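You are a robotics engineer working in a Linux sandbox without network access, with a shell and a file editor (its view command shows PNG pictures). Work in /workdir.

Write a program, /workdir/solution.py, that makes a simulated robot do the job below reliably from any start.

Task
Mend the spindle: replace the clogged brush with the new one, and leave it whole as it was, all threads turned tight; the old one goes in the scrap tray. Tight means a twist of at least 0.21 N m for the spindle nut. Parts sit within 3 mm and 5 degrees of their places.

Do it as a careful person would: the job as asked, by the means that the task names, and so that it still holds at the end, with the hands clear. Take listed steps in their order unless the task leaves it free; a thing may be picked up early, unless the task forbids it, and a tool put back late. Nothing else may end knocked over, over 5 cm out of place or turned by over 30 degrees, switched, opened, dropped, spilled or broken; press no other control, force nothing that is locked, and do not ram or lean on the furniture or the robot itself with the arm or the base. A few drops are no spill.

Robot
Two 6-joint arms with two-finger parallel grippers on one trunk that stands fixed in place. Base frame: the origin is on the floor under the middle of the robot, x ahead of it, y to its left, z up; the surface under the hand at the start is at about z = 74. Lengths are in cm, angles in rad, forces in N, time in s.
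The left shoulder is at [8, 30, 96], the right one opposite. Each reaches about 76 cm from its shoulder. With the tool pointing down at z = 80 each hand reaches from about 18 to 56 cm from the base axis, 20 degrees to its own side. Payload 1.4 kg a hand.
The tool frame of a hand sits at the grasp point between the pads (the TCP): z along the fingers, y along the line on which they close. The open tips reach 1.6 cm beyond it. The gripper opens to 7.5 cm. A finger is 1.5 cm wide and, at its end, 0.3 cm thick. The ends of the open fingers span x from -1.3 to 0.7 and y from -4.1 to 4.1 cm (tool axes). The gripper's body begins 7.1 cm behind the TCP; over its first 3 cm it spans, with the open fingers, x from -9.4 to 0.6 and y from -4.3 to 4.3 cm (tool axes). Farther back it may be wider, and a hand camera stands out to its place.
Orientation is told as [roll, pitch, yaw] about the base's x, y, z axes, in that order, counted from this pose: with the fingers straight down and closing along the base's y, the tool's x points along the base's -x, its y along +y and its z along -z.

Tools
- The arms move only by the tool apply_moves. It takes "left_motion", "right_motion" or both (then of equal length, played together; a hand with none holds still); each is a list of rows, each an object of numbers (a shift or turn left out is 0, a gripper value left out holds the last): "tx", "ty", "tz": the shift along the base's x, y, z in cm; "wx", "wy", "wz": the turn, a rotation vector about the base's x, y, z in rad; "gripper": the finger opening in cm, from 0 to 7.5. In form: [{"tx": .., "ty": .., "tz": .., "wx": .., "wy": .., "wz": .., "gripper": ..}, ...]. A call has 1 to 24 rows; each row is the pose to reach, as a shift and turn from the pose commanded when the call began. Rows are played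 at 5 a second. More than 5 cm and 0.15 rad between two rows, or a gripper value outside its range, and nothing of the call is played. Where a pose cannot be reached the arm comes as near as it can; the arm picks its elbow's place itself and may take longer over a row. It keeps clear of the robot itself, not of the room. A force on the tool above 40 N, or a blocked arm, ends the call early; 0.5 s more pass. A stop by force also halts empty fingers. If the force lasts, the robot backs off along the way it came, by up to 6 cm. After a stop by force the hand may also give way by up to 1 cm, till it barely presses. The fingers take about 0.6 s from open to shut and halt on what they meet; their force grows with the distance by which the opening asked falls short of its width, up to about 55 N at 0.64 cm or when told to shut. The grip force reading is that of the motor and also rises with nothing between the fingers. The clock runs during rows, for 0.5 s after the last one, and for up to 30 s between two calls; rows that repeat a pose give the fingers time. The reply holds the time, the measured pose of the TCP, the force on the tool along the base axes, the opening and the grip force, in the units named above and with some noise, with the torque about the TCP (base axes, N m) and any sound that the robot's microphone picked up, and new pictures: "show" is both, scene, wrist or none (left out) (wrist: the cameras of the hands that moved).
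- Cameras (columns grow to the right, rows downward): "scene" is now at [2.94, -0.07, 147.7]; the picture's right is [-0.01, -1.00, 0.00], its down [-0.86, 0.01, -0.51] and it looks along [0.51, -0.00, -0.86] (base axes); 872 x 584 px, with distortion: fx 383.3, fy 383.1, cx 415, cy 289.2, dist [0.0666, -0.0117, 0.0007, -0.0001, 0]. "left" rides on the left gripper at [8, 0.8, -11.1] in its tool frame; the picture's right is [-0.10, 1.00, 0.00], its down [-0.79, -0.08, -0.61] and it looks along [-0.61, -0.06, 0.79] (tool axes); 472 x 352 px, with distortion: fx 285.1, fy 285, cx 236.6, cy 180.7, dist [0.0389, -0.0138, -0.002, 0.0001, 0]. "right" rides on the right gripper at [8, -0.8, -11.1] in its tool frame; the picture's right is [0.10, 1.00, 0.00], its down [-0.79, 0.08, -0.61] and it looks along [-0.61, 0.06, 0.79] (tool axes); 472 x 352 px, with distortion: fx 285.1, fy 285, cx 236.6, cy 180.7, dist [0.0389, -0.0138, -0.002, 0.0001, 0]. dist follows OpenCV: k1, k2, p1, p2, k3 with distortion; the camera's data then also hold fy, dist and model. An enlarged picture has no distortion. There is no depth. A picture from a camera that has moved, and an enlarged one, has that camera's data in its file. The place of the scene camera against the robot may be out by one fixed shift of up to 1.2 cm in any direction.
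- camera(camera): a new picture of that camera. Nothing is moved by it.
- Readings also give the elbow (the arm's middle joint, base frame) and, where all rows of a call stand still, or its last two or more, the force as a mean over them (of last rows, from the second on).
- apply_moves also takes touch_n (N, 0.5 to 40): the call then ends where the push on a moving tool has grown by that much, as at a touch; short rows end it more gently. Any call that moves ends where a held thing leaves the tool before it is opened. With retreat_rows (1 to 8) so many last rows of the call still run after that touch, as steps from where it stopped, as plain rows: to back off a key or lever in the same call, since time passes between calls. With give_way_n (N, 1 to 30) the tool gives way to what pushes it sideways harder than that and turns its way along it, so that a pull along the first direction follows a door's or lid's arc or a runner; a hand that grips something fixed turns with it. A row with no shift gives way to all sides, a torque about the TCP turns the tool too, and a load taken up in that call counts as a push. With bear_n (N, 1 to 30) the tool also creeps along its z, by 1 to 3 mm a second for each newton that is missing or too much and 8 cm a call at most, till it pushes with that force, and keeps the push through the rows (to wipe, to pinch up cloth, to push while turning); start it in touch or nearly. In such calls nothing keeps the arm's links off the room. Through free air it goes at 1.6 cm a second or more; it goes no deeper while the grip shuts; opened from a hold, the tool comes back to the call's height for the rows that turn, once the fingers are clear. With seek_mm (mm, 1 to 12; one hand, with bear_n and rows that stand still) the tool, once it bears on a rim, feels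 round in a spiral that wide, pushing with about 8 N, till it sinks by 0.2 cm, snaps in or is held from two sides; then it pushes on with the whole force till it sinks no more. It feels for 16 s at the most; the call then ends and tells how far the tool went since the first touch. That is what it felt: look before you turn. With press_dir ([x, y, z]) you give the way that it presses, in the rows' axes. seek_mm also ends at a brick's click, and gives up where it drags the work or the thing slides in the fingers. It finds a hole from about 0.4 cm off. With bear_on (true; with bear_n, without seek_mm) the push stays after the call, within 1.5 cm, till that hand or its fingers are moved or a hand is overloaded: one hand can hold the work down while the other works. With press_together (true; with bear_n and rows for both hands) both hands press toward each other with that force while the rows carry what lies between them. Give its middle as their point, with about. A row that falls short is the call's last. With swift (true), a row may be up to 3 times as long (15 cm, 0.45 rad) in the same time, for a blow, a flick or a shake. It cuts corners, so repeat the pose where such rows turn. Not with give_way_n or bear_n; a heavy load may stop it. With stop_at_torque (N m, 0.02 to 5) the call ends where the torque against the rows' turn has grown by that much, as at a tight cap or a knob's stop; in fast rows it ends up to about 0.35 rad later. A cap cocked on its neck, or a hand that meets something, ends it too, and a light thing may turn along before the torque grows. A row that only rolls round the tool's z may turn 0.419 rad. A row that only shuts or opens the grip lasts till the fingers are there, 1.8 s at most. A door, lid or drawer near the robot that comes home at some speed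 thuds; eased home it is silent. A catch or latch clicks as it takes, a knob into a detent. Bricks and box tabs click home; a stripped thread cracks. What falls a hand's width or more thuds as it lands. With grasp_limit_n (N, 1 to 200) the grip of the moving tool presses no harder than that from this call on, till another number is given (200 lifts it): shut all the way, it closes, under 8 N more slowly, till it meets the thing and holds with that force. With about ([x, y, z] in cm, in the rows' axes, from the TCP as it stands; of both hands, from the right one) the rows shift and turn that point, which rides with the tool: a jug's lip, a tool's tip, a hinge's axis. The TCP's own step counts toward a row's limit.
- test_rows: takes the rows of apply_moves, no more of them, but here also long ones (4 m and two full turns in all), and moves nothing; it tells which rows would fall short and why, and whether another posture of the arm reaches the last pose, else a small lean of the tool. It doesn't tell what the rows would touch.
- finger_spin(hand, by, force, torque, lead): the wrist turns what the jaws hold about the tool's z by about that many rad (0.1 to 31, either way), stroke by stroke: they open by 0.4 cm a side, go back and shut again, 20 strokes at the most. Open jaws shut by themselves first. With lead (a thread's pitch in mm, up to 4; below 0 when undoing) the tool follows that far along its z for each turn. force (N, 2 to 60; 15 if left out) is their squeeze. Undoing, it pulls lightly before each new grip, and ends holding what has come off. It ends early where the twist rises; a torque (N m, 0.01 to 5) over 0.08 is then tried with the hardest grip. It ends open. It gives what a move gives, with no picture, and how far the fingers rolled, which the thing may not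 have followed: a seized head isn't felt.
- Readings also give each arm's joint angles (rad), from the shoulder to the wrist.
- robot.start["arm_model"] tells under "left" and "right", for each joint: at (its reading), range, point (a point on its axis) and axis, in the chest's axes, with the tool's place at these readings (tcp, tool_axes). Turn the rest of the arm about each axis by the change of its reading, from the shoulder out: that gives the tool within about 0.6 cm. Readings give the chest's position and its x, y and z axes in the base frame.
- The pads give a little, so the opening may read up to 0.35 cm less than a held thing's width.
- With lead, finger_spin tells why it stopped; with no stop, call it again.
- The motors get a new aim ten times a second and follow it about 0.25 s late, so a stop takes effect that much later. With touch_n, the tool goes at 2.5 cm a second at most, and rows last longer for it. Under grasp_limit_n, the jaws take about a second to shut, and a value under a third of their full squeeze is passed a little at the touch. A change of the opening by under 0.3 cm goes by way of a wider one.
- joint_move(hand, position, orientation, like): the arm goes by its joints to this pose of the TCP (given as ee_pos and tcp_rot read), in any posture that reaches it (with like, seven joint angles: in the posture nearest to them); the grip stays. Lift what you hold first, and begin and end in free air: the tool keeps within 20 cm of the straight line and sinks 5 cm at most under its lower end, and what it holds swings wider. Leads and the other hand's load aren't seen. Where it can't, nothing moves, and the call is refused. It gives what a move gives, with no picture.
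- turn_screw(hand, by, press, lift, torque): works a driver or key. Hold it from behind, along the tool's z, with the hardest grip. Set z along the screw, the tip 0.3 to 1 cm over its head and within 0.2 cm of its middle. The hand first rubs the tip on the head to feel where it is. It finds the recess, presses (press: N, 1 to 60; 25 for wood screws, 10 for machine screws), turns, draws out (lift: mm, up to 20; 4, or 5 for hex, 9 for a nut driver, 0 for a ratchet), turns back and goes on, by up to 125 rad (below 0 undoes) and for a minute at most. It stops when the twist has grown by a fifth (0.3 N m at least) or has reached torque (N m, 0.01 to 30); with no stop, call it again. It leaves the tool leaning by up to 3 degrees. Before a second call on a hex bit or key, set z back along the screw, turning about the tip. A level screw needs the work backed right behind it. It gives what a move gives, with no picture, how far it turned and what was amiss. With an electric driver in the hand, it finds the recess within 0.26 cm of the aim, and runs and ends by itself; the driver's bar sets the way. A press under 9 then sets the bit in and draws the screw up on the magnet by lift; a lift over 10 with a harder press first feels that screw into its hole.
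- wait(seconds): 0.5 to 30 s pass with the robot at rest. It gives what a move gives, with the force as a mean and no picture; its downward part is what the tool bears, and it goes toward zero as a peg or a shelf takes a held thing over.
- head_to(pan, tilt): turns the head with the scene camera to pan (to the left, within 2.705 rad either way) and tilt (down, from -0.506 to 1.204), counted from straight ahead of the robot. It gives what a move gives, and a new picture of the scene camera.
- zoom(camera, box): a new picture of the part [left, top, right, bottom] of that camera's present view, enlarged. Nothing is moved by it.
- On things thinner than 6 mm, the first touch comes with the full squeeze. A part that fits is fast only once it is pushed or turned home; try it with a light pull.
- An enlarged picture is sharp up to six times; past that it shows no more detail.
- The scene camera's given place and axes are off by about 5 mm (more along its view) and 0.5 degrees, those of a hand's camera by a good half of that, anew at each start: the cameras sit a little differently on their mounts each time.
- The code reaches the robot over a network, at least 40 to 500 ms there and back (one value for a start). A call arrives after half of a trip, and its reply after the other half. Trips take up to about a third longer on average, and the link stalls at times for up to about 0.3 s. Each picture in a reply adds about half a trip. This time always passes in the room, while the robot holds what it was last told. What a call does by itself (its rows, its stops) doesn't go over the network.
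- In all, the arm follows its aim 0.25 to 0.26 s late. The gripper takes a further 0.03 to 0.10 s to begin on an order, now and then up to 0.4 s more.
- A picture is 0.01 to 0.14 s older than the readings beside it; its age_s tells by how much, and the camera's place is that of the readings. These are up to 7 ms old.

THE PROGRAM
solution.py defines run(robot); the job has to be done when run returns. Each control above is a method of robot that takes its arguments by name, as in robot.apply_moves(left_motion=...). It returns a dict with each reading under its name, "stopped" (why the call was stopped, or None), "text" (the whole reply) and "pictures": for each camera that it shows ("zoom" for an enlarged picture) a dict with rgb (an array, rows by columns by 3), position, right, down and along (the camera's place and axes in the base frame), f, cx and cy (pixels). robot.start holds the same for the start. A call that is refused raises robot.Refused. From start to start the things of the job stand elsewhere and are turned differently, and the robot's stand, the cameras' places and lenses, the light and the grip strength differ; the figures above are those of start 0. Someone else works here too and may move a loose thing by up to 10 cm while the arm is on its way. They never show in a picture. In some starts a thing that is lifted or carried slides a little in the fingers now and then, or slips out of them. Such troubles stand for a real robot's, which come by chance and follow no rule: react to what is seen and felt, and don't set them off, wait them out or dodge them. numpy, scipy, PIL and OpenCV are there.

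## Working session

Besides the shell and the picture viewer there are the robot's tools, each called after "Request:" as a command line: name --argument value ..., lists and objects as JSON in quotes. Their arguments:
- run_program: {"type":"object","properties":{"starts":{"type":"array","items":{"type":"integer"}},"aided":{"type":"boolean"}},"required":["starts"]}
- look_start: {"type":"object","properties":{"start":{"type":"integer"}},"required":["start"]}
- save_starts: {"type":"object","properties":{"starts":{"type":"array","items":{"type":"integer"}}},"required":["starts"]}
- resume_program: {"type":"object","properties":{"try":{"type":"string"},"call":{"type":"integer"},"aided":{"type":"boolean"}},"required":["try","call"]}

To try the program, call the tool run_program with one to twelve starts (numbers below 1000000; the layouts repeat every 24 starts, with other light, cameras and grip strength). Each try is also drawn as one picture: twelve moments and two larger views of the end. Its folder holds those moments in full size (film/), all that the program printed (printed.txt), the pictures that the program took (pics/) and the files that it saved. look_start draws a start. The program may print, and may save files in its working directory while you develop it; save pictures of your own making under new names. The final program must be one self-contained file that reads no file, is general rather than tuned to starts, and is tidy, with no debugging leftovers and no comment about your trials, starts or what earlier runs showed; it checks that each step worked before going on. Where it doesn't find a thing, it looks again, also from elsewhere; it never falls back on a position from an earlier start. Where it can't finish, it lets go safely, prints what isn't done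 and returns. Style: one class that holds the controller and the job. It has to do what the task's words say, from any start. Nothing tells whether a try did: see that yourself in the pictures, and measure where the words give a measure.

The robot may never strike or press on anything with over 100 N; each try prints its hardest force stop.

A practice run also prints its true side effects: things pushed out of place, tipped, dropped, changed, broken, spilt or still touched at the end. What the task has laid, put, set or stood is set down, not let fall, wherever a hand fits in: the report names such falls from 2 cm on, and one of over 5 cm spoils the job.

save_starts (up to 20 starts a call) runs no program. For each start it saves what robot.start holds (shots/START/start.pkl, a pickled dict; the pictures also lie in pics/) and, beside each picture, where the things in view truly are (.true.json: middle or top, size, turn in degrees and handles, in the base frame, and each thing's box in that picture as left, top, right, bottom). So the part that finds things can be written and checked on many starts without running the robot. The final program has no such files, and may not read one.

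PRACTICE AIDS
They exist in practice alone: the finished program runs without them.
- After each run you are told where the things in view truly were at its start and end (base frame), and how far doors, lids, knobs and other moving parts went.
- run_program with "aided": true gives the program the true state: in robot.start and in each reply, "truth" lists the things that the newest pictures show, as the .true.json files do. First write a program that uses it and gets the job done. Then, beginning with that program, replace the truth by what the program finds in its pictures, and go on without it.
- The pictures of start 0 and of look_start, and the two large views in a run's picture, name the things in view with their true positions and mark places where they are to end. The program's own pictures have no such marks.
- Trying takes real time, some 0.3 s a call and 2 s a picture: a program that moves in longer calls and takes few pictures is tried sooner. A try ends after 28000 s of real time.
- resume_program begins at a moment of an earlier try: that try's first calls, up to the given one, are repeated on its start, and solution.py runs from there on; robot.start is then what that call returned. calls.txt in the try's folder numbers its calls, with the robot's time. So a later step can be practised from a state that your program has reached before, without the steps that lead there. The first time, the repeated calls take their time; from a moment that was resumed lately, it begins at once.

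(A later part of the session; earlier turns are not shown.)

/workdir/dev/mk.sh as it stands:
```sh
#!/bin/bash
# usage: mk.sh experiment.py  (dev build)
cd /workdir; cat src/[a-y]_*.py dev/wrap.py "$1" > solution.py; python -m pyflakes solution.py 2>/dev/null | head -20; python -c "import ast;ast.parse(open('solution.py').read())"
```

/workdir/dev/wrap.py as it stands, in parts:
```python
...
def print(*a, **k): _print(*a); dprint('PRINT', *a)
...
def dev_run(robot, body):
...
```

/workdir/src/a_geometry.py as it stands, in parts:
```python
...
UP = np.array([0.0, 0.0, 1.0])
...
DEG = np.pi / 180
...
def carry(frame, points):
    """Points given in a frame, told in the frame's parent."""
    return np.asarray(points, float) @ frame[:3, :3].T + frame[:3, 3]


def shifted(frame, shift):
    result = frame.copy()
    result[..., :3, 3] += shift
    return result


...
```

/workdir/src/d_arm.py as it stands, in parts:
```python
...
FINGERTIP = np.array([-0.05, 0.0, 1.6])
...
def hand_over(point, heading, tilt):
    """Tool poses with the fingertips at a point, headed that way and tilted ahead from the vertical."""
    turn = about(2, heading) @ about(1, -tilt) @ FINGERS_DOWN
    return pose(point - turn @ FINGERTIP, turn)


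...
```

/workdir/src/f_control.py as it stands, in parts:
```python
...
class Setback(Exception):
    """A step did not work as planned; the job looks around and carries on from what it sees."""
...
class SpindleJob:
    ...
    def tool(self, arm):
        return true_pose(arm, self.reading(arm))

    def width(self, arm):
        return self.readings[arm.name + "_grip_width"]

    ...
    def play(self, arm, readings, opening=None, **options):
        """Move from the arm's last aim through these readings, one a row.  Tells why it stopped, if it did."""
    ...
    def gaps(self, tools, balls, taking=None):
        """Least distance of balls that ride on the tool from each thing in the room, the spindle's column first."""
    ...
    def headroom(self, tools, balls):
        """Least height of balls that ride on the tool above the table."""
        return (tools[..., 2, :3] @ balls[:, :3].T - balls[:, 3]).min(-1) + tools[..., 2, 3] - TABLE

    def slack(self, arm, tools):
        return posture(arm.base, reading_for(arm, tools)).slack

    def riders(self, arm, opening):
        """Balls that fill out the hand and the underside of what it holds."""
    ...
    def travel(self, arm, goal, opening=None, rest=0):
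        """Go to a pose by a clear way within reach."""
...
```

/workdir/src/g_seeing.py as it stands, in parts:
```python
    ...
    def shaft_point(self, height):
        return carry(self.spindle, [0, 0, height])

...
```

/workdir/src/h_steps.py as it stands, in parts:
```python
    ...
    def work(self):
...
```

Request:
resume_program --try "019_start111" --call 177 --aided true

```text
start 111: the program ran to its end; ended at 863 s after 231 calls; force stops 0; side effects: none; picture: runs/021_start111/film.png
truly, at the start (base frame, cm): new brush middle [33.3, -13.7, 76.0], turned 104.0 degrees; clamp flange middle [44.3, -1.0, 87.7], turned -90.0 degrees; spindle nut middle [44.3, -1.0, 89.1], turned -90.0 degrees; clogged brush middle [44.3, -1.0, 85.2], turned -90.0 degrees; scrap top [35.2, 13.5, 74.4], turned -83.0 degrees; scrap tray middle [35.2, 13.5, 75.6], turned -83.0 degrees; brass thumb nut middle [38.5, 51.5, 74.8], turned -90.0 degrees; brass thumb nut middle [45.1, 51.5, 74.8], turned -90.0 degrees; finger pad middle [30.8, 53.4, 75.5], turned -90.0 degrees; leaflet middle [62.5, -12.2, 87.3], turned -91.0 degrees
truly, at the end (base frame, cm): new brush middle [44.3, -1.0, 85.2], turned 111.0 degrees; clamp flange middle [44.3, -1.0, 87.7], turned -96.0 degrees; spindle nut middle [44.3, -1.0, 89.1], turned -2.0 degrees; clogged brush middle [35.3, 13.8, 76.4], turned -81.0 degrees; scrap top [35.2, 13.5, 74.4], turned -83.0 degrees; finger pad middle [30.8, 53.4, 75.5], turned -90.0 degrees; brass thumb nut middle [38.5, 51.5, 74.8], turned -90.0 degrees; brass thumb nut middle [45.1, 51.5, 74.8], turned -90.0 degrees; gripper finger middle [30.8, 63.9, 78.0], turned -90.0 degrees; scrap tray middle [35.2, 13.5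, 75.6], turned -83.0 degrees; gripper finger middle [30.8, 82.1, 78.0], turned 90.0 degrees
Setback: the spindle nut did not come up (stopped in row 9 (right hand): the held thing left the tool; the commanded pose is now the measured one).
The nut took a twist of 0.43 N m.
The spindle is whole with its new brush, and the clogged one is in the scrap tray.
DEV real 603 s cpu 126 s calls 231
```

```bash
cd /workdir && grep -v "^   fit\|silhouette\|shows" runs/021_start111/dev.txt | cut -c1-210 | sed -n 1,95p
```

```text
   #1 t=None STOPPED=None TEXT ['taken']
   #2 t=None STOPPED=None TEXT ['taken']
#2 t=327.3 free_hands []
#2 t=327.3 survey []
  #10 see_loose clogged brush True tray rise 0.00 (array([35.71, 13.3 , 76.33]), 'tip 0') ([35.3, 13.8, 76.4], 0)
  #11 see_loose spindle nut False lost rise 0.00  ([43.8, -8.7, 75.4], 90)
  #12 see_loose spindle nut True table rise 0.00 (array([43.92, -9.23, 75.65]), 'tip 90') ([43.8, -8.7, 75.4], 90)
#12 t=329.5 move ['spindle nut', True]
#12 t=329.5 draw_out ['spindle nut']
#12 t=329.5 reach_for ['spindle nut', '.']
  #20 see_loose spindle nut False lost rise 0.00  ([43.8, -8.7, 75.4], 90)
  #22 see_loose spindle nut True table rise 0.00 (array([43.74, -9.51, 75.41]), 'tip 89') ([43.8, -8.7, 75.4], 90)
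  #24 glide ['.', '.'] ->  t 391.0 tip [-0.7  -7.89  1.26] rot [0.018, -0.552, 1.667] F [1.4, -0.7, 0.8] T [-0.03, -0.02, -0.02] w 3.93 0.2
  #25 shut_hand ['spindle nut', 14, 1.6] ->  t 394.0 tip [-0.76 -7.9   1.08] rot [0.021, -0.552, 1.672] F [-1.6, -0.7, -0.3] T [0.0, -0.02, -0.01] w 1.55 13.1
  #26 glide ['.', '.', '.'] ->  t 397.9 tip [ -2.78 -12.61   1.06] rot [0.033, -0.543, 1.665] F [1.1, 0.2, 1.9] T [-0.09, 0.02, 0.01] w 1.55 13.6
  #28 glide ['.'] ->  t 401.1 tip [ -3.08 -12.78   4.52] rot [0.042, -0.541, 1.66] F [0.4, -0.5, -0.2] T [0.01, -0.01, -0.03] w 3.58 0.2
  #29 see_loose spindle nut False lost rise 0.00  ([41.7, -13.3, 75.4], 90)
  #30 glide ['.'] ->  t 407.7 tip [ -3.28 -12.82   4.59] rot [0.051, -0.539, 1.654] F [0.3, 0.7, -0.7] T [0.02, 0.0, 0.0] w 3.58 0.0
  #32 see_loose spindle nut True table rise 0.00 (array([ 41.59, -14.1 ,  75.52]), 'tip 90') ([41.7, -13.3, 75.4], 90)
#33 t=421.7 move ['spindle nut', True]
#33 t=421.7 reach_for ['spindle nut', '.']
  #34 glide ['.'] ->  t 424.6 tip [ -3.13 -12.84   4.78] rot [0.05, -0.532, 1.651] F [-1.4, 0.0, 0.2] T [0.0, -0.03, -0.01] w 3.59 0.0
  #36 see_loose spindle nut True table rise 0.00 (array([ 41.88, -13.72,  75.34]), 'tip 89') ([41.7, -13.3, 75.4], 90)
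  #37 glide ['.', '.'] ->  t 437.2 tip [ -2.75 -12.05   1.07] rot [0.103, -0.79, -0.021] F [0.2, -0.5, 1.1] T [-0.03, 0.02, 0.04] w 5.31 0.0
  #38 shut_hand ['spindle nut', 200] ->  t 438.8 tip [ -2.71 -12.11   1.07] rot [0.101, -0.794, -0.021] F [0.4, -0.7, 1.7] T [-0.03, 0.04, -0.01] w 2.63 53.5
  #40 glide ['.'] ->  held [ -2.43 -12.26   5.67] lean [-57.1   -4.33] true [41.2, -13.5, 79.6] 89 t 442.2 tip [ -3.18 -12.31   5.42] rot [0.087, -0.778, -0.009] F [-0.3, -0.6, -1.5] T [0.0, -0.03, 0.01] w 2.64
  #41 inspect_grip [] -> True held [ -2.51 -12.24   5.72] lean [-56.95  -5.8 ] true [41.2, -13.5, 79.6] 89 t 442.2 tip [ -3.18 -12.31   5.42] rot [0.087, -0.778, -0.009] F [-0.3, -0.6, -1.5] T [0.0, -0.03, 0.01
#41 t=442.2 put_aside ['right']
   bare #43 True [ 40. -14.  74.]
#43 t=448.3 set_down ['right', '.', 0.09423007947467599, 1.6]
  #44 inspect_grip [] -> True held [ -4.46 -12.46   4.57] lean [ 0.2 -2. ] true [40.3, -13.6, 79.6] 8 t 448.3 tip [ -4.58 -12.34   5.38] rot [-0.024, 0.652, -1.023] F [0.2, 0.3, 0.2] T [-0.02, -0.03, 0.04] w 2.
  #45 glide ['.', '.'] ->  held [ -4.49 -12.58   0.82] lean [-3.39  4.16] true [40.3, -13.7, 75.7] 14 t 452.0 tip [ -4.67 -12.37   1.61] rot [-0.028, 0.529, -1.03] F [0.4, -0.4, -1.0] T [0.03, 0.05, 0.02] w 2.6
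  #46 glide ['.'] ->  held [ -4.53 -12.55   0.09] lean [-3.41  4.02] true [40.3, -13.7, 75.0] 14 t 454.1 tip [ -4.7  -12.34   0.88] rot [-0.026, 0.531, -1.03] F [-0.7, 0.8, 2.1] T [-0.07, 0.01, 0.04] w 2.63 17.
  #48 glide ['.'] ->  t 457.5 tip [ -4.86 -12.34   5.12] rot [-0.04, 0.534, -1.037] F [-0.3, 0.4, -0.2] T [-0.03, -0.03, -0.01] w 4.36 0.1
  #49 see_loose spindle nut True table rise 0.00 (array([ 40.05, -13.95,  75.  ]), 'tip 0') ([40.2, -13.5, 74.8], 0)
#49 t=457.5 move ['spindle nut', True]
#49 t=457.5 reach_for ['spindle nut', '.']
  #51 see_loose spindle nut True table rise 0.00 (array([ 40.33, -13.96,  74.88]), 'tip 0') ([40.2, -13.5, 74.8], 0)
  #52 glide ['.', '.'] ->  t 466.0 tip [ -4.09 -12.34   0.77] rot [0.038, -0.232, 0.373] F [-0.1, -0.3, 0.8] T [-0.02, -0.02, 0.0] w 5.37 0.1
  #53 shut_hand ['spindle nut', 200] ->  t 467.4 tip [ -4.15 -12.38   0.69] rot [0.04, -0.229, 0.38] F [-0.6, -1.4, 1.5] T [0.02, -0.03, -0.02] w 2.69 52.9
   #55 t=471.2 STOPPED=stopped in row 9 (right hand): the held thing left the tool; the commanded pose is now the measured one TEXT ['stopped in row 9 (right hand): the held thing left the tool; the commanded p
  #55 glide ['.'] -> stopped in row 9 (right hand): the held thing left the tool; the commanded pose is now the measured one held [ -4.44 -12.42   4.81] lean [0.27 0.09] true [36.8, -8.5, 74.8] 180 t 471.2 tip 
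PRINT Setback: the spindle nut did not come up (stopped in row 9 (right hand): the held thing left the tool; the commanded pose is now the measured one).
#55 t=471.2 free_hands []
#56 t=472.6 survey []
  #60 see_loose clogged brush True tray rise 0.00 (array([35.71, 13.3 , 76.33]), 'tip 0') ([35.3, 13.8, 76.4], 0)
  #61 see_loose spindle nut False lost rise 0.00  ([36.8, -8.5, 74.8], 180)
  #62 see_loose spindle nut True table rise 0.00 (array([37.14, -9.05, 74.66]), 'tip 179') ([36.8, -8.5, 74.8], 180)
#62 t=476.2 move ['spindle nut', True]
#62 t=476.2 reach_for ['spindle nut', '.']
  #64 see_loose spindle nut True table rise 0.00 (array([37.02, -8.82, 74.78]), 'tip 179') ([36.8, -8.5, 74.8], 180)
  #65 glide ['.', '.'] ->  t 509.6 tip [-7.6  -7.23  0.57] rot [0.077, -0.801, 0.52] F [0.1, 0.3, 1.9] T [-0.05, 0.02, -0.03] w 5.38 0.0
  #66 shut_hand ['spindle nut', 200] ->  t 511.1 tip [-7.53 -7.17  0.55] rot [0.08, -0.806, 0.518] F [-1.2, -0.3, 1.2] T [-0.01, -0.01, -0.01] w 2.65 53.4
  #68 glide ['.'] ->  held [-8.1  -7.55  6.09] lean [-1.48 -1.16] true [36.3, -8.8, 79.2] 179 t 514.5 tip [-8.   -7.49  5.07] rot [0.077, -0.785, 0.522] F [0.3, -0.1, -2.4] T [-0.01, -0.06, -0.03] w 2.68 17.7
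  #68 inspect_grip [] -> False held [-8.1  -7.55  6.09] lean [-1.48 -1.16] true [36.3, -8.8, 79.2] 179 t 514.5 tip [-8.   -7.49  5.07] rot [0.077, -0.785, 0.522] F [0.3, -0.1, -2.4] T [-0.01, -0.06, -0.03] w 2.
#68 t=514.5 put_aside ['right']
   bare #70 True [ 42. -16.  74.]
#70 t=520.5 set_down ['right', '.', 1.6761350424179704, 1.6]
  #70 inspect_grip [] -> False held [ -2.39 -15.27   6.06] lean [-21.18  52.78] true [42.1, -15.6, 80.1] 97 t 520.5 tip [ -2.76 -14.34   5.79] rot [-0.004, 0.662, -1.243] F [0.9, -0.1, -0.6] T [-0.02, 0.06, 0.0
  #71 glide ['.', '.'] ->  held [ -2.34 -15.29   2.19] lean [-21.42  52.74] true [42.2, -15.6, 76.3] 97 t 523.1 tip [ -2.71 -14.36   1.93] rot [-0.01, 0.669, -1.243] F [-0.2, 0.5, -0.3] T [-0.06, 0.01, -0.03] w
  #72 glide ['.'] ->  held [ -2.32 -15.29   1.38] lean [-21.52  52.71] true [42.2, -15.6, 75.5] 97 t 525.2 tip [ -2.7  -14.36   1.12] rot [-0.014, 0.67, -1.244] F [-1.4, 0.5, 0.5] T [-0.1, -0.01, 0.03] w 2.68 1
  #74 glide ['.'] ->  t 528.4 tip [ -2.78 -14.34   5.45] rot [-0.019, 0.67, -1.248] F [0.6, -0.1, -1.1] T [0.0, 0.0, 0.02] w 4.37 0.0
  #75 see_loose spindle nut False lost rise 0.00  ([42.6, -15.6, 75.4], 90)
  #77 see_loose spindle nut False lost rise 0.00  ([42.6, -15.6, 75.4], 90)
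  #79 see_loose spindle nut True table rise 0.00 (array([ 42.79, -16.16,  75.41]), 'tip 90') ([42.6, -15.6, 75.4], 90)
#81 t=557.8 move ['spindle nut', True]
#81 t=557.8 reach_for ['spindle nut', '.']
  #90 see_loose spindle nut True table rise 0.00 (array([ 42.97, -16.4 ,  75.78]), 'tip 90') ([42.6, -15.6, 75.4], 90)
  #91 glide ['.', '.'] ->  t 585.5 tip [ -1.71 -15.     1.64] rot [-0.03, -0.759, -1.033] F [-0.6, 0.1, 1.2] T [0.04, 0.04, 0.01] w 5.29 0.0
  #92 shut_hand ['spindle nut', 200] ->  t 587.0 tip [ -1.74 -15.06   1.67] rot [-0.036, -0.761, -1.037] F [-1.7, 2.5, 0.1] T [-0.03, 0.0, 0.02] w 2.71 52.8
  #94 glide ['.'] ->  held [ -1.71 -15.32   5.63] lean [-26.97  50.52] true [42.3, -15.4, 79.2] 88 t 590.4 tip [ -2.02 -14.74   5.54] rot [-0.045, -0.735, -1.035] F [0.6, 0.5, -0.9] T [-0.02, -0.01, 0.01] w 2.7
  #95 inspect_grip [] -> True held [ -1.69 -15.38   5.57] lean [-25.48  51.28] true [42.3, -15.4, 79.2] 88 t 590.4 tip [ -2.02 -14.74   5.54] rot [-0.045, -0.735, -1.035] F [0.6, 0.5, -0.9] T [-0.02, -0.01, 0.0
#95 t=590.4 put_aside ['left']
  #96 glide ['.'] ->  held [ -1.93 -15.13   5.42] lean [-25.37  51.29] true [42.1, -15.2, 79.1] 88 t 596.0 tip [ -2.25 -14.49   5.4 ] rot [-0.049, -0.719, -1.034] F [-0.7, 0.4, -0.9] T [-0.03, 0.04, 0.03] w 2.7
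   bare #98 True [34.  0. 74.]
#98 t=600.5 set_down ['left', '.', 0.1046399738752587, 1.6]
  #99 inspect_grip [] -> True held [-10.54   1.58   4.38] lean [-1.91 -2.48] true [33.9, 0.8, 79.0] 8 t 600.5 tip [-10.63   1.47   5.33] rot [0.009, 0.656, -2.172] F [-1.3, 1.1, -0.5] T [-0.03, 0.02, 0.01] w 2.
  #100 glide ['.', '.'] ->  held [-10.71   1.4    0.91] lean [3.49 4.75] true [33.7, 0.6, 75.6] 17 t 604.1 tip [-10.7    1.41   1.87] rot [0.002, 0.497, -2.173] F [-0.4, 2.1, -0.5] T [0.02, -0.02, 0.0] w 2.72 1
  #101 glide ['.'] ->  held [-10.7    1.43   0.4 ] lean [3.35 4.7 ] true [33.8, 0.7, 75.1] 17 t 606.1 tip [-10.7    1.44   1.35] rot [0.004, 0.499, -2.175] F [-0.5, 1.2, 2.7] T [-0.04, 0.06, 0.02] w 2.72 17.6
  #103 glide ['.'] ->  t 609.5 tip [-10.79   1.63   5.4 ] rot [-0.009, 0.505, -2.181] F [0.3, 0.4, -0.5] T [-0.01, 0.02, 0.0] w 4.32 0.0
  #104 see_loose spindle nut True table rise 0.00 (array([33.94,  0.01, 75.34]), 'tip 1') ([33.8, 0.8, 74.8], 0)
#104 t=609.5 move ['spindle nut', True]
#104 t=609.5 reach_for ['spindle nut', '.']
  #108 see_loose spindle nut True table rise 0.00 (array([33.96,  0.51, 75.02]), 'tip 0') ([33.8, 0.8, 74.8], 0)
  #109 glide ['.', '.'] ->  t 625.5 tip [-10.48   2.15   0.96] rot [0.024, -0.239, 1.288] F [-0.2, 0.3, 0.2] T [-0.02, 0.02, -0.05] w 5.33 0.0
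  #110 shut_hand ['spindle nut', 200] ->  t 626.9 tip [-10.56   2.16   0.92] rot [0.028, -0.243, 1.291] F [0.7, 1.8, 2.7] T [-0.08, 0.03, -0.05] w 2.67 52.8
  #112 glide ['.'] ->  held [-10.86   1.73   4.86] lean [0.69 0.27] true [33.6, 0.5, 79.4] 1 t 630.3 tip [-10.82   1.88   5.55] rot [0.038, -0.23, 1.29] F [0.7, -0.9, -1.4] T [0.01, -0.04, 0.0] w 2.74 17.3
  #113 inspect_grip [] -> True held [-10.83   1.84   4.87] lean [0.71 0.5 ] true [33.6, 0.5, 79.4] 1 t 630.3 tip [-10.82   1.88   5.55] rot [0.038, -0.23, 1.29] F [0.7, -0.9, -1.4] T [0.01, -0.04, 0.0] w 2.74 1
#113 t=630.3 slide_on ['right']
  #116 inspect_grip [] -> True held [ 0.06  0.28 17.21] lean [-0.13 -0.35] true [44.3, -0.9, 91.9] 0 t 635.4 tip [ 0.03  0.24 18.04] rot [0.042, -0.234, 0.588] F [-1.9, -0.8, -1.1] T [0.02, 0.02, 0.02] w 2.69 5
  #118 glide ['.'] ->  held [-0.17 -0.05 16.07] lean [0.73 0.31] true [44.1, -1.2, 90.8] 1 t 638.4 tip [-0.19 -0.07 16.9 ] rot [0.04, -0.215, 0.588] F [2.1, 1.9, 0.5] T [-0.02, 0.0, -0.02] w 2.69 50.9
  #119 nudge ['.'] ->  held [-0.02 -0.07 16.36] lean [0.5  0.14] true [44.3, -1.3, 91.1] 1 t 639.6 tip [-0.04 -0.1  17.19] rot [0.04, -0.22, 0.586] F [-2.1, -0.3, -1.3] T [0.0, 0.0, -0.03] w 2.69 51.2
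  #120 nudge ['.'] ->  held [ 0.03 -0.04 15.96] lean [-0.11 -0.39] true [44.3, -1.2, 90.8] 1 t 642.2 tip [-0.01 -0.07 16.79] rot [0.042, -0.234, 0.586] F [3.1, 2.1, 4.2] T [-0.06, 0.04, -0.01] w 2.69 51.4
  #121 inspect_grip [] -> True held [ 0.02 -0.05 15.97] lean [-0.02 -0.26] true [44.3, -1.2, 90.8] 1 t 642.2 tip [-0.01 -0.07 16.79] rot [0.042, -0.234, 0.586] F [3.1, 2.1, 4.2] T [-0.06, 0.04, -0.01] w 2.69 51
  #122 glide ['.'] ->  held [-0.03 -0.04 17.21] lean [0.41 0.02] true [44.3, -1.3, 92.0] 1 t 645.3 tip [-0.04 -0.05 18.03] rot [0.042, -0.225, 0.586] F [0.2, -0.8, -1.0] T [0.03, -0.03, -0.03] w 2.69 51.2
```

```bash
cd /workdir && cat > dev/drop2.py <<'EOF'
class Dropper(SpindleJob):
    def setup(s):
        s.rng = np.random.default_rng(int(np.asarray(s.readings['pictures']['scene']['rgb']).sum()))
        s.victim = [s.nut] * 6 + [s.flange, s.new]; s.victim = s.victim[s.rng.integers(8)]
        return s
    def lift(s, arm, thing):
        low = thing.place == 'table'
        super().lift(arm, thing)
        if not (low and thing is s.victim): return
        s.victim = None; p = carry(s.tool(arm), FINGERTIP)
        aim = [s.shaft_point(0), s.shaft_point(0), s.tray[:3, 3], p + [10, 0, 0]][s.rng.integers(4)]
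        d = (aim - p) * [1, 1, 0]; d /= np.linalg.norm(d); a = np.arctan2(d[1], d[0]); balls = s.riders(arm, 5)
        opts = [(t, h, back) for t in (-36, -30, -24, -15) for back in (0, 2, 4) for e in (0, .3, -.3, .6, -.6) for h in (a + e + np.pi / 2, a + e - np.pi / 2)]
        for t, h, back in opts:
            T = hand_over(p - d * back + UP * .5, h, t * DEG); way = np.array([T, shifted(T, d * 2.5)])
            if s.slack(arm, way).min() > .03 and s.gaps(way, balls).min() > .5 and s.headroom(way, balls).min() > 1.5:
                try: s.travel(arm, T, rest=1)
                except Setback: continue
                break
        else: print('DEV no drop'); return
        print('DEV drop', thing.name, 'tilt', t, (p - s.spindle[:3, 3]).round(), d.round(1))
        s.play(arm, [shifted(arm.aim, d * k) for k in (.3, .9, 1.7, 2.5, 2.5)], min(7.5, s.width(arm) + 2)); s.play(arm, [arm.aim] * 3, 0)
        raise Setback('dropped for practice')
def run(robot): dev_run(robot, lambda r: Dropper(r).setup().work())
EOF
dev/mk.sh dev/drop2.py; python dev/mock.py 3 19 | cut -c1-40; python dev/mock.py drop=spindle:1 0 1 2 3 4 5 drop=spindle:2 0 1 2 3 4 5 | cut -c1-250
```

```text
3 OK cpu 5 sim 437 R nut t12 w0.0 z16.4 
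19 OK cpu 8 sim 481 L nut t20 w0.0 z16.4
0 OK cpu 6 sim 453 DROP nut at [-1.9 -7.6] tip 0 head -26 | R flange t12 w6.7 z13.4 s0.43->[  8. -12.] | L clogged t25 w7.5 z10.4 s0.73->tray | R new t12 w7.5 z1.2 s0.47->shaft | R flange t12 w6.7 z0.2 s0.36->shaft | R nut t25 w5.3 z0.4 s0.68->shaft
1 OK cpu 5 sim 434 DROP nut at [-6.5 -2.1] tip 0 head 145 | R flange t12 w6.7 z13.4 s0.58->[  2. -13.] | R clogged t16 w7.5 z10.4 s0.34->tray | R new t16 w7.5 z1.2 s0.47->shaft | R flange t12 w6.7 z0.2 s0.19->shaft | R nut t30 w5.3 z0.4 s0.79->shaft
2 OK cpu 9 sim 479 DROP nut at [ 1.8 -7.6] tip 0 head 7 | L flange t16 w6.7 z13.4 s0.28->[ -3. -13.] | L clogged t16 w7.5 z10.4 s0.71->tray | L new t16 w7.5 z1.2 s0.47->shaft | L flange t16 w6.7 z0.2 s0.35->shaft | R nut t30 w5.3 z0.4 s0.59->[-11.  -
3 OK cpu 5 sim 431 DROP nut at [-6.5  3.8] tip 0 head 80 | R flange t12 w6.7 z13.4 s0.69->[ -1. -13.] | R clogged t12 w7.5 z10.4 s0.33->tray | R new t12 w7.5 z1.2 s0.63->shaft | R flange t12 w6.7 z0.2 s0.52->shaft | R nut t25 w5.3 z0.4 s0.77->shaft
4 OK cpu 5 sim 433 DROP nut at [ 4.1 -7.6] tip 0 head 32 | R flange t12 w6.7 z13.4 s0.70->[ -0. -14.] | R clogged t16 w7.5 z10.4 s0.31->tray | R new t12 w7.5 z1.2 s0.47->shaft | R flange t12 w6.7 z0.2 s0.36->shaft | R nut t25 w5.3 z0.4 s0.68->shaft
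5 FAIL cpu 6 sim 279 DROP nut at [6.5 3.6] tip 180 head 170 | L flange t16 w6.7 z13.4 s0.42->[ 8. 13.] | L clogged t20 w7.5 z10.4 s0.67->tray | L new t20 w7.5 z1.2 s0.54->shaft | L flange t16 w6.7 z0.2 s0.24->shaft | SETBACK no hand can get at the sp
0 OK cpu 12 sim 516 DROP nut at [-4.8 10.1] tip 180 head -140 | R flange t12 w6.7 z13.4 s0.43->[  8. -12.] | L clogged t25 w7.5 z10.4 s0.73->tray | R new t12 w7.5 z1.2 s0.47->shaft | R flange t12 w6.7 z0.2 s0.36->shaft | L nut t45 w5.3 z0.4 s0.16->[-
1 OK cpu 5 sim 457 DROP nut at [ 2.1 10.4] tip 0 head -70 | R flange t12 w6.7 z13.4 s0.58->[  2. -13.] | R clogged t16 w7.5 z10.4 s0.34->tray | R new t16 w7.5 z1.2 s0.47->shaft | R flange t12 w6.7 z0.2 s0.19->shaft | L nut t16 w5.3 z0.4 s0.16->shaft
2 OK cpu 5 sim 432 DROP nut at [-6.5 -2. ] tip 0 head -21 | L flange t16 w6.7 z13.4 s0.28->[ -3. -13.] | L clogged t16 w7.5 z10.4 s0.71->tray | L new t16 w7.5 z1.2 s0.47->shaft | L flange t16 w6.7 z0.2 s0.35->shaft | L nut t30 w5.3 z0.4 s0.78->shaft
3 OK cpu 12 sim 506 DROP nut at [-3.1  7.6] tip 180 head -87 | R flange t12 w6.7 z13.4 s0.69->[ -1. -13.] | R clogged t12 w7.5 z10.4 s0.33->tray | R new t12 w7.5 z1.2 s0.63->shaft | R flange t12 w6.7 z0.2 s0.52->shaft | L nut t30 w5.3 z0.4 s0.12->[ 3
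4 OK cpu 14 sim 534 DROP nut at [ 1.3 11.2] tip 90 head 87 | R flange t12 w6.7 z13.4 s0.62->[  2. -12.] | R clogged t16 w7.5 z10.4 s0.31->tray | R new t12 w7.5 z1.2 s0.47->shaft | R flange t12 w6.7 z0.2 s0.36->shaft | L nut t12 w5.3 z1.0 s0.50->[-10.
5 OK cpu 5 sim 463 DROP nut at [ -8.6 -13.5] tip 0 head 98 | L flange t16 w6.7 z13.4 s0.42->[ 8. 13.] | L clogged t20 w7.5 z10.4 s0.67->tray | R new t16 w7.5 z1.2 s0.47->shaft | L flange t16 w6.7 z0.2 s0.24->shaft | L nut t16 w5.3 z0.4 s0.16->shaft
```

Request:
run_program --starts '[31,32,33,34,35,36,37,38,39,40,41,42]' --aided true

```text
start 31: the program ran to its end; ended at 616 s after 306 calls; force stops 0; side effects: none; picture: runs/022_start31/film.png
truly, at the start (base frame, cm): new brush middle [42.4, -16.3, 76.0], turned -101.0 degrees; clamp flange middle [39.3, 4.0, 87.7], turned -90.0 degrees; spindle nut middle [39.3, 4.0, 89.1], turned -90.0 degrees; clogged brush middle [39.3, 4.0, 85.2], turned -90.0 degrees; scrap top [24.5, 19.7, 74.4], turned -64.0 degrees; scrap tray middle [24.5, 19.7, 75.6], turned -64.0 degrees; leaflet middle [57.6, 14.0, 87.3], turned -83.0 degrees; brass thumb nut middle [40.1, 56.5, 74.8], turned -90.0 degrees; gripper finger middle [25.8, 68.9, 78.0], turned -90.0 degrees
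truly, at the end (base frame, cm): new brush middle [39.3, 4.0, 85.2], turned -77.0 degrees; clamp flange middle [39.3, 4.0, 87.7], turned -90.0 degrees; spindle nut middle [39.3, 4.0, 89.1], turned 166.0 degrees; clogged brush middle [24.5, 20.2, 76.4], turned -66.0 degrees; scrap top [24.5, 19.7, 74.4], turned -64.0 degrees; finger pad middle [25.8, 58.4, 75.5], turned -90.0 degrees; brass thumb nut middle [33.5, 56.5, 74.8], turned -90.0 degrees; scrap tray middle [24.5, 19.7, 75.6], turned -64.0 degrees; brass thumb nut middle [40.1, 56.5, 74.8], turned -90.0 degrees; gripper finger middle [25.8, 68.9, 78.0], turned -90.0 degrees; leaflet middle [57.6, 14.0, 87.3], turned -83.0 degrees
DEV drop spindle nut tilt -36 [  1. -12.   5.] [-0.5  0.9 -0. ]
Setback: dropped for practice.
The nut took a twist of 0.43 N m.
The spindle is whole with its new brush, and the clogged one is in the scrap tray.
DEV real 848 s cpu 54 s calls 306

start 32: the program ran to its end; ended at 532 s after 283 calls; force stops 0; side effects: none; picture: runs/022_start32/film.png
truly, at the start (base frame, cm): new brush middle [41.7, -16.6, 76.0], turned 64.0 degrees; clamp flange middle [44.3, -6.0, 87.7], turned -90.0 degrees; spindle nut middle [44.3, -6.0, 89.1], turned -90.0 degrees; clogged brush middle [44.3, -6.0, 85.2], turned -90.0 degrees; scrap top [32.6, 8.2, 74.4], turned -127.0 degrees; brass thumb nut middle [38.5, 46.5, 74.8], turned -90.0 degrees; brass thumb nut middle [45.1, 46.5, 74.8], turned -90.0 degrees; finger pad middle [30.8, 48.4, 75.5], turned -90.0 degrees; scrap tray middle [32.6, 8.2, 75.6], turned -127.0 degrees; leaflet middle [68.6, -10.2, 87.3], turned -84.0 degrees
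truly, at the end (base frame, cm): new brush middle [44.3, -6.0, 85.2], turned 47.0 degrees; clamp flange middle [44.3, -6.0, 87.7], turned -91.0 degrees; spindle nut middle [44.3, -6.0, 89.1], turned -130.0 degrees; clogged brush middle [31.4, 8.7, 76.4], turned -75.0 degrees; scrap top [32.6, 8.2, 74.4], turned -127.0 degrees; finger pad middle [30.8, 48.4, 75.5], turned -90.0 degrees; brass thumb nut middle [38.5, 46.5, 74.8], turned -90.0 degrees; gripper finger middle [30.8, 58.9, 78.0], turned -90.0 degrees; brass thumb nut middle [45.1, 46.5, 74.8], turned -90.0 degrees; gripper finger middle [30.8, 77.1, 78.0], turned 90.0 degrees; scrap tray middle [32.6, 8.2, 75.6], turned -127.0 degrees
DEV drop spindle nut tilt -36 [  8. -12.   5.] [1. 0. 0.]
Setback: dropped for practice.
The nut took a twist of 0.42 N m.
The spindle is whole with its new brush, and the clogged one is in the scrap tray.
DEV real 791 s cpu 30 s calls 283

start 33: the program ran to its end; ended at 594 s after 291 calls; force stops 0; side effects: none; picture: runs/022_start33/film.png
truly, at the start (base frame, cm): new brush middle [41.0, -9.8, 76.0], turned 13.0 degrees; clamp flange middle [49.3, 9.0, 87.7], turned -90.0 degrees; spindle nut middle [49.3, 9.0, 89.1], turned -90.0 degrees; clogged brush middle [49.3, 9.0, 85.2], turned -90.0 degrees; scrap top [37.0, 26.7, 74.4], turned -91.0 degrees; scrap tray middle [37.0, 26.7, 75.6], turned -91.0 degrees; leaflet middle [67.7, 13.8, 87.3], turned -94.0 degrees
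truly, at the end (base frame, cm): new brush middle [49.3, 9.0, 85.2], turned 36.0 degrees; clamp flange middle [49.3, 9.0, 87.7], turned -59.0 degrees; spindle nut middle [49.3, 9.0, 89.1], turned -56.0 degrees; clogged brush middle [37.5, 26.9, 76.4], turned -80.0 degrees; scrap top [37.0, 26.7, 74.4], turned -91.0 degrees; scrap tray middle [37.0, 26.7, 75.6], turned -91.0 degrees; finger pad middle [35.8, 63.4, 75.5], turned -90.0 degrees; brass thumb nut middle [43.5, 61.5, 74.8], turned -90.0 degrees; brass thumb nut middle [50.1, 61.5, 74.8], turned -90.0 degrees; gripper finger middle [35.8, 73.9, 78.0], turned -90.0 degrees
Setback: the clamp flange did not come up (stopped in row 9 (left hand): the held thing left the tool; the commanded pose is now the measured one).
Setback: the spindle nut is not where it was.
DEV no drop
The nut took a twist of 0.52 N m.
The spindle is whole with its new brush, and the clogged one is in the scrap tray.
DEV real 857 s cpu 46 s calls 291

start 34: the program ran to its end; ended at 779 s after 342 calls; force stops 0; side effects: none; picture: runs/022_start34/film.png
truly, at the start (base frame, cm): new brush middle [51.8, 9.5, 76.0], turned 54.0 degrees; clamp flange middle [44.3, -1.0, 87.7], turned -90.0 degrees; spindle nut middle [44.3, -1.0, 89.1], turned -90.0 degrees; clogged brush middle [44.3, -1.0, 85.2], turned -90.0 degrees; scrap top [34.8, -16.1, 74.4], turned 136.0 degrees; scrap tray middle [34.8, -16.1, 75.6], turned 136.0 degrees; brass thumb nut middle [38.5, 51.5, 74.8], turned -90.0 degrees; brass thumb nut middle [45.1, 51.5, 74.8], turned -90.0 degrees; finger pad middle [30.8, 53.4, 75.5], turned -90.0 degrees; leaflet middle [70.0, 1.0, 87.3], turned -94.0 degrees
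truly, at the end (base frame, cm): new brush middle [44.3, -1.0, 85.2], turned 9.0 degrees; clamp flange middle [44.3, -1.0, 87.7], turned -93.0 degrees; spindle nut middle [44.3, -1.0, 89.1], turned 35.0 degrees; clogged brush middle [34.8, -16.2, 76.4], turned -91.0 degrees; scrap top [34.8, -16.1, 74.4], turned 136.0 degrees; finger pad middle [30.8, 53.4, 75.5], turned -90.0 degrees; brass thumb nut middle [38.5, 51.5, 74.8], turned -90.0 degrees; brass thumb nut middle [45.1, 51.5, 74.8], turned -90.0 degrees; gripper finger middle [30.8, 63.9, 78.0], turned -90.0 degrees; scrap tray middle [34.8, -16.1, 75.6], turned 136.0 degrees
DEV drop spindle nut tilt -36 [-2. 12.  5.] [ 0.2 -1.  -0. ]
Setback: dropped for practice.
The nut took a twist of 0.48 N m.
The spindle is whole with its new brush, and the clogged one is in the scrap tray.
DEV real 960 s cpu 62 s calls 342

start 35: the program ran to its end; ended at 538 s after 284 calls; force stops 0; side effects: none; picture: runs/022_start35/film.png
truly, at the start (base frame, cm): new brush middle [40.0, -19.4, 76.0], turned 162.0 degrees; clamp flange middle [39.3, 4.0, 87.7], turned -90.0 degrees; spindle nut middle [39.3, 4.0, 89.1], turned -90.0 degrees; clogged brush middle [39.3, 4.0, 85.2], turned -90.0 degrees; scrap top [37.4, 22.5, 74.4], turned -86.0 degrees; scrap tray middle [37.4, 22.5, 75.6], turned -86.0 degrees; brass thumb nut middle [40.1, 56.5, 74.8], turned -90.0 degrees; leaflet middle [61.1, -2.8, 87.3], turned -97.0 degrees; gripper finger middle [25.8, 68.9, 78.0], turned -90.0 degrees
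truly, at the end (base frame, cm): new brush middle [39.3, 4.0, 85.2], turned -169.0 degrees; clamp flange middle [39.3, 4.0, 87.7], turned -88.0 degrees; spindle nut middle [39.3, 4.0, 89.1], turned 75.0 degrees; clogged brush middle [37.8, 22.6, 76.4], turned -66.0 degrees; scrap top [37.4, 22.5, 74.4], turned -86.0 degrees; finger pad middle [25.8, 58.4, 75.5], turned -90.0 degrees; brass thumb nut middle [33.5, 56.5, 74.8], turned -90.0 degrees; brass thumb nut middle [40.1, 56.5, 74.8], turned -90.0 degrees; scrap tray middle [37.4, 22.5, 75.6], turned -86.0 degrees; gripper finger middle [25.8, 68.9, 78.0], turned -90.0 degrees
DEV drop spindle nut tilt -36 [  1. -13.   5.] [-0.1  1.  -0. ]
Setback: dropped for practice.
The nut took a twist of 0.48 N m.
The spindle is whole with its new brush, and the clogged one is in the scrap tray.
DEV real 802 s cpu 34 s calls 284

start 36: the program ran to its end; ended at 709 s after 309 calls; force stops 0; side effects: none; picture: runs/022_start36/film.png
truly, at the start (base frame, cm): new brush middle [45.2, -21.4, 76.0], turned 92.0 degrees; clamp flange middle [44.3, -1.0, 87.7], turned -90.0 degrees; spindle nut middle [44.3, -1.0, 89.1], turned -90.0 degrees; clogged brush middle [44.3, -1.0, 85.2], turned -90.0 degrees; scrap top [30.4, 8.6, 74.4], turned -86.0 degrees; brass thumb nut middle [38.5, 51.5, 74.8], turned -90.0 degrees; brass thumb nut middle [45.1, 51.5, 74.8], turned -90.0 degrees; scrap tray middle [30.4, 8.6, 75.6], turned -86.0 degrees; finger pad middle [30.8, 53.4, 75.5], turned -90.0 degrees; leaflet middle [64.0, 3.9, 87.3], turned -79.0 degrees
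truly, at the end (base frame, cm): new brush middle [44.3, -1.0, 85.2], turned 116.0 degrees; clamp flange middle [44.3, -1.0, 87.7], turned -77.0 degrees; spindle nut middle [44.3, -1.0, 89.1], turned -7.0 degrees; clogged brush middle [30.3, 9.0, 76.4], turned -69.0 degrees; scrap top [30.4, 8.6, 74.4], turned -86.0 degrees; finger pad middle [30.8, 53.4, 75.5], turned -90.0 degrees; brass thumb nut middle [38.5, 51.5, 74.8], turned -90.0 degrees; brass thumb nut middle [45.1, 51.5, 74.8], turned -90.0 degrees; gripper finger middle [30.8, 63.9, 78.0], turned -90.0 degrees; scrap tray middle [30.4, 8.6, 75.6], turned -86.0 degrees
DEV drop spindle nut tilt -36 [ 0. 13.  5.] [-1.  -0.2 -0. ]
Setback: dropped for practice.
The nut took a twist of 0.41 N m.
The spindle is whole with its new brush, and the clogged one is in the scrap tray.
DEV real 920 s cpu 41 s calls 309

start 37: the program ran to its end; ended at 518 s after 272 calls; force stops 0; side effects: none; picture: runs/022_start37/film.png
truly, at the start (base frame, cm): new brush middle [33.5, -20.4, 76.0], turned -68.0 degrees; clamp flange middle [39.3, -6.0, 87.7], turned -90.0 degrees; spindle nut middle [39.3, -6.0, 89.1], turned -90.0 degrees; clogged brush middle [39.3, -6.0, 85.2], turned -90.0 degrees; scrap top [33.5, 14.3, 74.4], turned -72.0 degrees; scrap tray middle [33.5, 14.3, 75.6], turned -72.0 degrees; brass thumb nut middle [40.1, 46.5, 74.8], turned -90.0 degrees; brass thumb nut middle [33.5, 46.5, 74.8], turned -90.0 degrees; leaflet middle [57.7, -14.6, 87.3], turned -94.0 degrees; finger pad middle [25.8, 48.4, 75.5], turned -90.0 degrees
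truly, at the end (base frame, cm): new brush middle [39.3, -6.0, 85.2], turned -51.0 degrees; clamp flange middle [39.3, -6.0, 87.7], turned -95.0 degrees; spindle nut middle [39.3, -6.0, 89.1], turned -59.0 degrees; clogged brush middle [33.6, 14.8, 76.4], turned -68.0 degrees; scrap top [33.5, 14.3, 74.4], turned -72.0 degrees; finger pad middle [25.8, 48.4, 75.5], turned -90.0 degrees; brass thumb nut middle [33.5, 46.5, 74.8], turned -90.0 degrees; brass thumb nut middle [40.1, 46.5, 74.8], turned -90.0 degrees; gripper finger middle [25.8, 58.9, 78.0], turned -90.0 degrees; scrap tray middle [33.5, 14.3, 75.6], turned -72.0 degrees; gripper finger middle [25.8, 77.1, 78.0], turned 90.0 degrees; leaflet middle [57.7, -14.6, 87.3], turned -94.0 degrees
Setback: the spindle nut did not come up (stopped in row 9 (right hand): the held thing left the tool; the commanded pose is now the measured one).
DEV no drop
The nut took a twist of 0.41 N m.
The spindle is whole with its new brush, and the clogged one is in the scrap tray.
DEV real 746 s cpu 32 s calls 272

start 38: the program ran to its end; ended at 567 s after 291 calls; force stops 0; side effects: none; picture: runs/022_start38/film.png
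truly, at the start (base frame, cm): new brush middle [36.5, -15.5, 76.0], turned 15.0 degrees; clamp flange middle [39.3, 4.0, 87.7], turned -90.0 degrees; spindle nut middle [39.3, 4.0, 89.1], turned -90.0 degrees; clogged brush middle [39.3, 4.0, 85.2], turned -90.0 degrees; scrap top [25.8, 16.5, 74.4], turned -109.0 degrees; scrap tray middle [25.8, 16.5, 75.6], turned -109.0 degrees; brass thumb nut middle [40.1, 56.5, 74.8], turned -90.0 degrees; leaflet middle [59.2, 7.2, 87.3], turned -84.0 degrees; brass thumb nut middle [33.5, 56.5, 74.8], turned -90.0 degrees
truly, at the end (base frame, cm): new brush middle [39.3, 4.0, 85.2], turned 34.0 degrees; clamp flange middle [39.3, 4.0, 87.7], turned 167.0 degrees; spindle nut middle [39.3, 4.0, 89.1], turned -44.0 degrees; clogged brush middle [26.2, 16.2, 76.4], turned -114.0 degrees; scrap top [25.8, 16.5, 74.4], turned -109.0 degrees; finger pad middle [25.8, 58.4, 75.5], turned -90.0 degrees; brass thumb nut middle [33.5, 56.5, 74.8], turned -90.0 degrees; brass thumb nut middle [40.1, 56.5, 74.8], turned -90.0 degrees; scrap tray middle [25.8, 16.5, 75.6], turned -109.0 degrees; gripper finger middle [25.8, 68.9, 78.0], turned -90.0 degrees
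Setback: the clamp flange is not where it was.
DEV drop clamp flange tilt -24 [ -6. -12.   5.] [ 0.5  0.9 -0. ]
Setback: dropped for practice.
The nut took a twist of 0.41 N m.
The spindle is whole with its new brush, and the clogged one is in the scrap tray.
DEV real 819 s cpu 45 s calls 291

start 39: the program ran to its end; ended at 539 s after 279 calls; force stops 0; side effects: none; picture: runs/022_start39/film.png
truly, at the start (base frame, cm): new brush middle [33.3, -13.7, 76.0], turned 104.0 degrees; clamp flange middle [44.3, -1.0, 87.7], turned -90.0 degrees; spindle nut middle [44.3, -1.0, 89.1], turned -90.0 degrees; clogged brush middle [44.3, -1.0, 85.2], turned -90.0 degrees; scrap top [35.2, 13.5, 74.4], turned -83.0 degrees; scrap tray middle [35.2, 13.5, 75.6], turned -83.0 degrees; brass thumb nut middle [38.5, 51.5, 74.8], turned -90.0 degrees; brass thumb nut middle [45.1, 51.5, 74.8], turned -90.0 degrees; finger pad middle [30.8, 53.4, 75.5], turned -90.0 degrees; leaflet middle [62.5, -12.2, 87.3], turned -91.0 degrees
truly, at the end (base frame, cm): new brush middle [44.3, -1.0, 85.2], turned 112.0 degrees; clamp flange middle [44.3, -1.0, 87.7], turned -103.0 degrees; spindle nut middle [44.3, -1.0, 89.1], turned -156.0 degrees; clogged brush middle [35.2, 13.9, 76.4], turned -83.0 degrees; scrap top [35.2, 13.5, 74.4], turned -83.0 degrees; finger pad middle [30.8, 53.4, 75.5], turned -90.0 degrees; brass thumb nut middle [38.5, 51.5, 74.8], turned -90.0 degrees; brass thumb nut middle [45.1, 51.5, 74.8], turned -90.0 degrees; gripper finger middle [30.8, 63.9, 78.0], turned -90.0 degrees; scrap tray middle [35.2, 13.5, 75.6], turned -83.0 degrees; gripper finger middle [30.8, 82.1, 78.0], turned 90.0 degrees
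DEV drop spindle nut tilt -36 [  2. -12.   5.] [1. 0. 0.]
Setback: dropped for practice.
The nut took a twist of 0.44 N m.
The spindle is whole with its new brush, and the clogged one is in the scrap tray.
DEV real 777 s cpu 32 s calls 279

start 40: the program ran to its end; ended at 540 s after 281 calls; force stops 0; side effects: none; picture: runs/022_start40/film.png
truly, at the start (base frame, cm): new brush middle [33.0, -7.3, 76.0], turned -31.0 degrees; clamp flange middle [44.3, 4.0, 87.7], turned -90.0 degrees; spindle nut middle [44.3, 4.0, 89.1], turned -90.0 degrees; clogged brush middle [44.3, 4.0, 85.2], turned -90.0 degrees; scrap top [46.5, 24.5, 74.4], turned -109.0 degrees; scrap tray middle [46.5, 24.5, 75.6], turned -109.0 degrees; leaflet middle [70.4, 5.8, 87.3], turned -94.0 degrees; gripper finger middle [30.8, 68.9, 78.0], turned -90.0 degrees
truly, at the end (base frame, cm): new brush middle [44.3, 4.0, 85.2], turned -12.0 degrees; clamp flange middle [44.3, 4.0, 87.7], turned -81.0 degrees; spindle nut middle [44.3, 4.0, 89.1], turned -155.0 degrees; clogged brush middle [46.9, 24.6, 76.4], turned -53.0 degrees; scrap top [46.5, 24.5, 74.4], turned -109.0 degrees; finger pad middle [30.8, 58.4, 75.5], turned -90.0 degrees; brass thumb nut middle [38.5, 56.5, 74.8], turned -90.0 degrees; brass thumb nut middle [45.1, 56.5, 74.8], turned -90.0 degrees; scrap tray middle [46.5, 24.5, 75.6], turned -109.0 degrees; gripper finger middle [30.8, 68.9, 78.0], turned -90.0 degrees
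DEV drop spindle nut tilt -36 [ -2. -12.   5.] [ 0.2  1.  -0. ]
Setback: dropped for practice.
The nut took a twist of 0.41 N m.
The spindle is whole with its new brush, and the clogged one is in the scrap tray.
DEV real 772 s cpu 27 s calls 281

start 41: the program ran to its end; ended at 3377 s after 960 calls; force stops 0; side effects: none; picture: runs/022_start41/film.png
truly, at the start (base frame, cm): new brush middle [46.1, -4.7, 76.0], turned -66.0 degrees; clamp flange middle [49.3, 9.0, 87.7], turned -90.0 degrees; spindle nut middle [49.3, 9.0, 89.1], turned -90.0 degrees; clogged brush middle [49.3, 9.0, 85.2], turned -90.0 degrees; scrap top [51.3, 25.8, 74.4], turned -81.0 degrees; scrap tray middle [51.3, 25.8, 75.6], turned -81.0 degrees; leaflet middle [71.3, -0.4, 87.3], turned -88.0 degrees
truly, at the end (base frame, cm): new brush middle [49.3, 9.0, 85.2], turned -50.0 degrees; clamp flange middle [49.3, 9.0, 87.7], turned -95.0 degrees; spindle nut middle [47.6, -2.8, 75.4], turned 2.0 degrees; clogged brush middle [51.5, 25.9, 76.4], turned -89.0 degrees; scrap top [51.3, 25.8, 74.4], turned -81.0 degrees; finger pad middle [35.8, 63.4, 75.5], turned -90.0 degrees; brass thumb nut middle [43.5, 61.5, 74.8], turned -90.0 degrees; scrap tray middle [51.3, 25.8, 75.6], turned -81.0 degrees; brass thumb nut middle [50.1, 61.5, 74.8], turned -90.0 degrees; gripper finger middle [35.8, 73.9, 78.0], turned -90.0 degrees
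DEV drop spindle nut tilt -36 [-11.   2.   5.] [ 1.  -0.2 -0. ]
Setback: dropped for practice.
Setback: the spindle nut is not where it was.
Setback: the spindle nut is not where it was.
Setback: the spindle nut is nowhere to be seen.
Setback: no hand can get at the spindle nut.
Setback: the spindle nut is not where it was.
Setback: no hand can get at the spindle nut.
Setback: the spindle nut is nowhere to be seen.
Setback: the spindle nut is not where it was.
Not done: the spindle nut is not seen at its place (spindle); the nut is not known to be tight.
DEV real 4818 s cpu 2309 s calls 960

start 42: the program ran to its end; ended at 649 s after 327 calls; force stops 0; side effects: none; picture: runs/022_start42/film.png
truly, at the start (base frame, cm): new brush middle [47.9, 2.6, 76.0], turned -165.0 degrees; clamp flange middle [39.3, -1.0, 87.7], turned -90.0 degrees; spindle nut middle [39.3, -1.0, 89.1], turned -90.0 degrees; clogged brush middle [39.3, -1.0, 85.2], turned -90.0 degrees; scrap top [23.8, 9.6, 74.4], turned -65.0 degrees; brass thumb nut middle [40.1, 51.5, 74.8], turned -90.0 degrees; brass thumb nut middle [33.5, 51.5, 74.8], turned -90.0 degrees; scrap tray middle [23.8, 9.6, 75.6], turned -65.0 degrees; leaflet middle [65.5, 3.3, 87.3], turned -95.0 degrees; gripper finger middle [25.8, 63.9, 78.0], turned -90.0 degrees
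truly, at the end (base frame, cm): new brush middle [39.3, -1.0, 85.2], turned 165.0 degrees; clamp flange middle [39.3, -1.0, 87.7], turned -93.0 degrees; spindle nut middle [39.3, -1.0, 89.1], turned 159.0 degrees; clogged brush middle [23.5, 9.5, 76.4], turned -56.0 degrees; scrap top [23.8, 9.6, 74.4], turned -65.0 degrees; finger pad middle [25.8, 53.4, 75.5], turned -90.0 degrees; brass thumb nut middle [33.5, 51.5, 74.8], turned -90.0 degrees; brass thumb nut middle [40.1, 51.5, 74.8], turned -90.0 degrees; gripper finger middle [25.8, 63.9, 78.0], turned -90.0 degrees; scrap tray middle [23.8, 9.6, 75.6], turned -65.0 degrees; gripper finger middle [25.8, 82.1, 78.0], turned 90.0 degrees
DEV drop spindle nut tilt -15 [  0. -13.   5.] [-0.6  0.8 -0. ]
Setback: dropped for practice.
The nut took a twist of 0.49 N m.
The spindle is whole with its new brush, and the clogged one is in the scrap tray.
DEV real 873 s cpu 64 s calls 327
```

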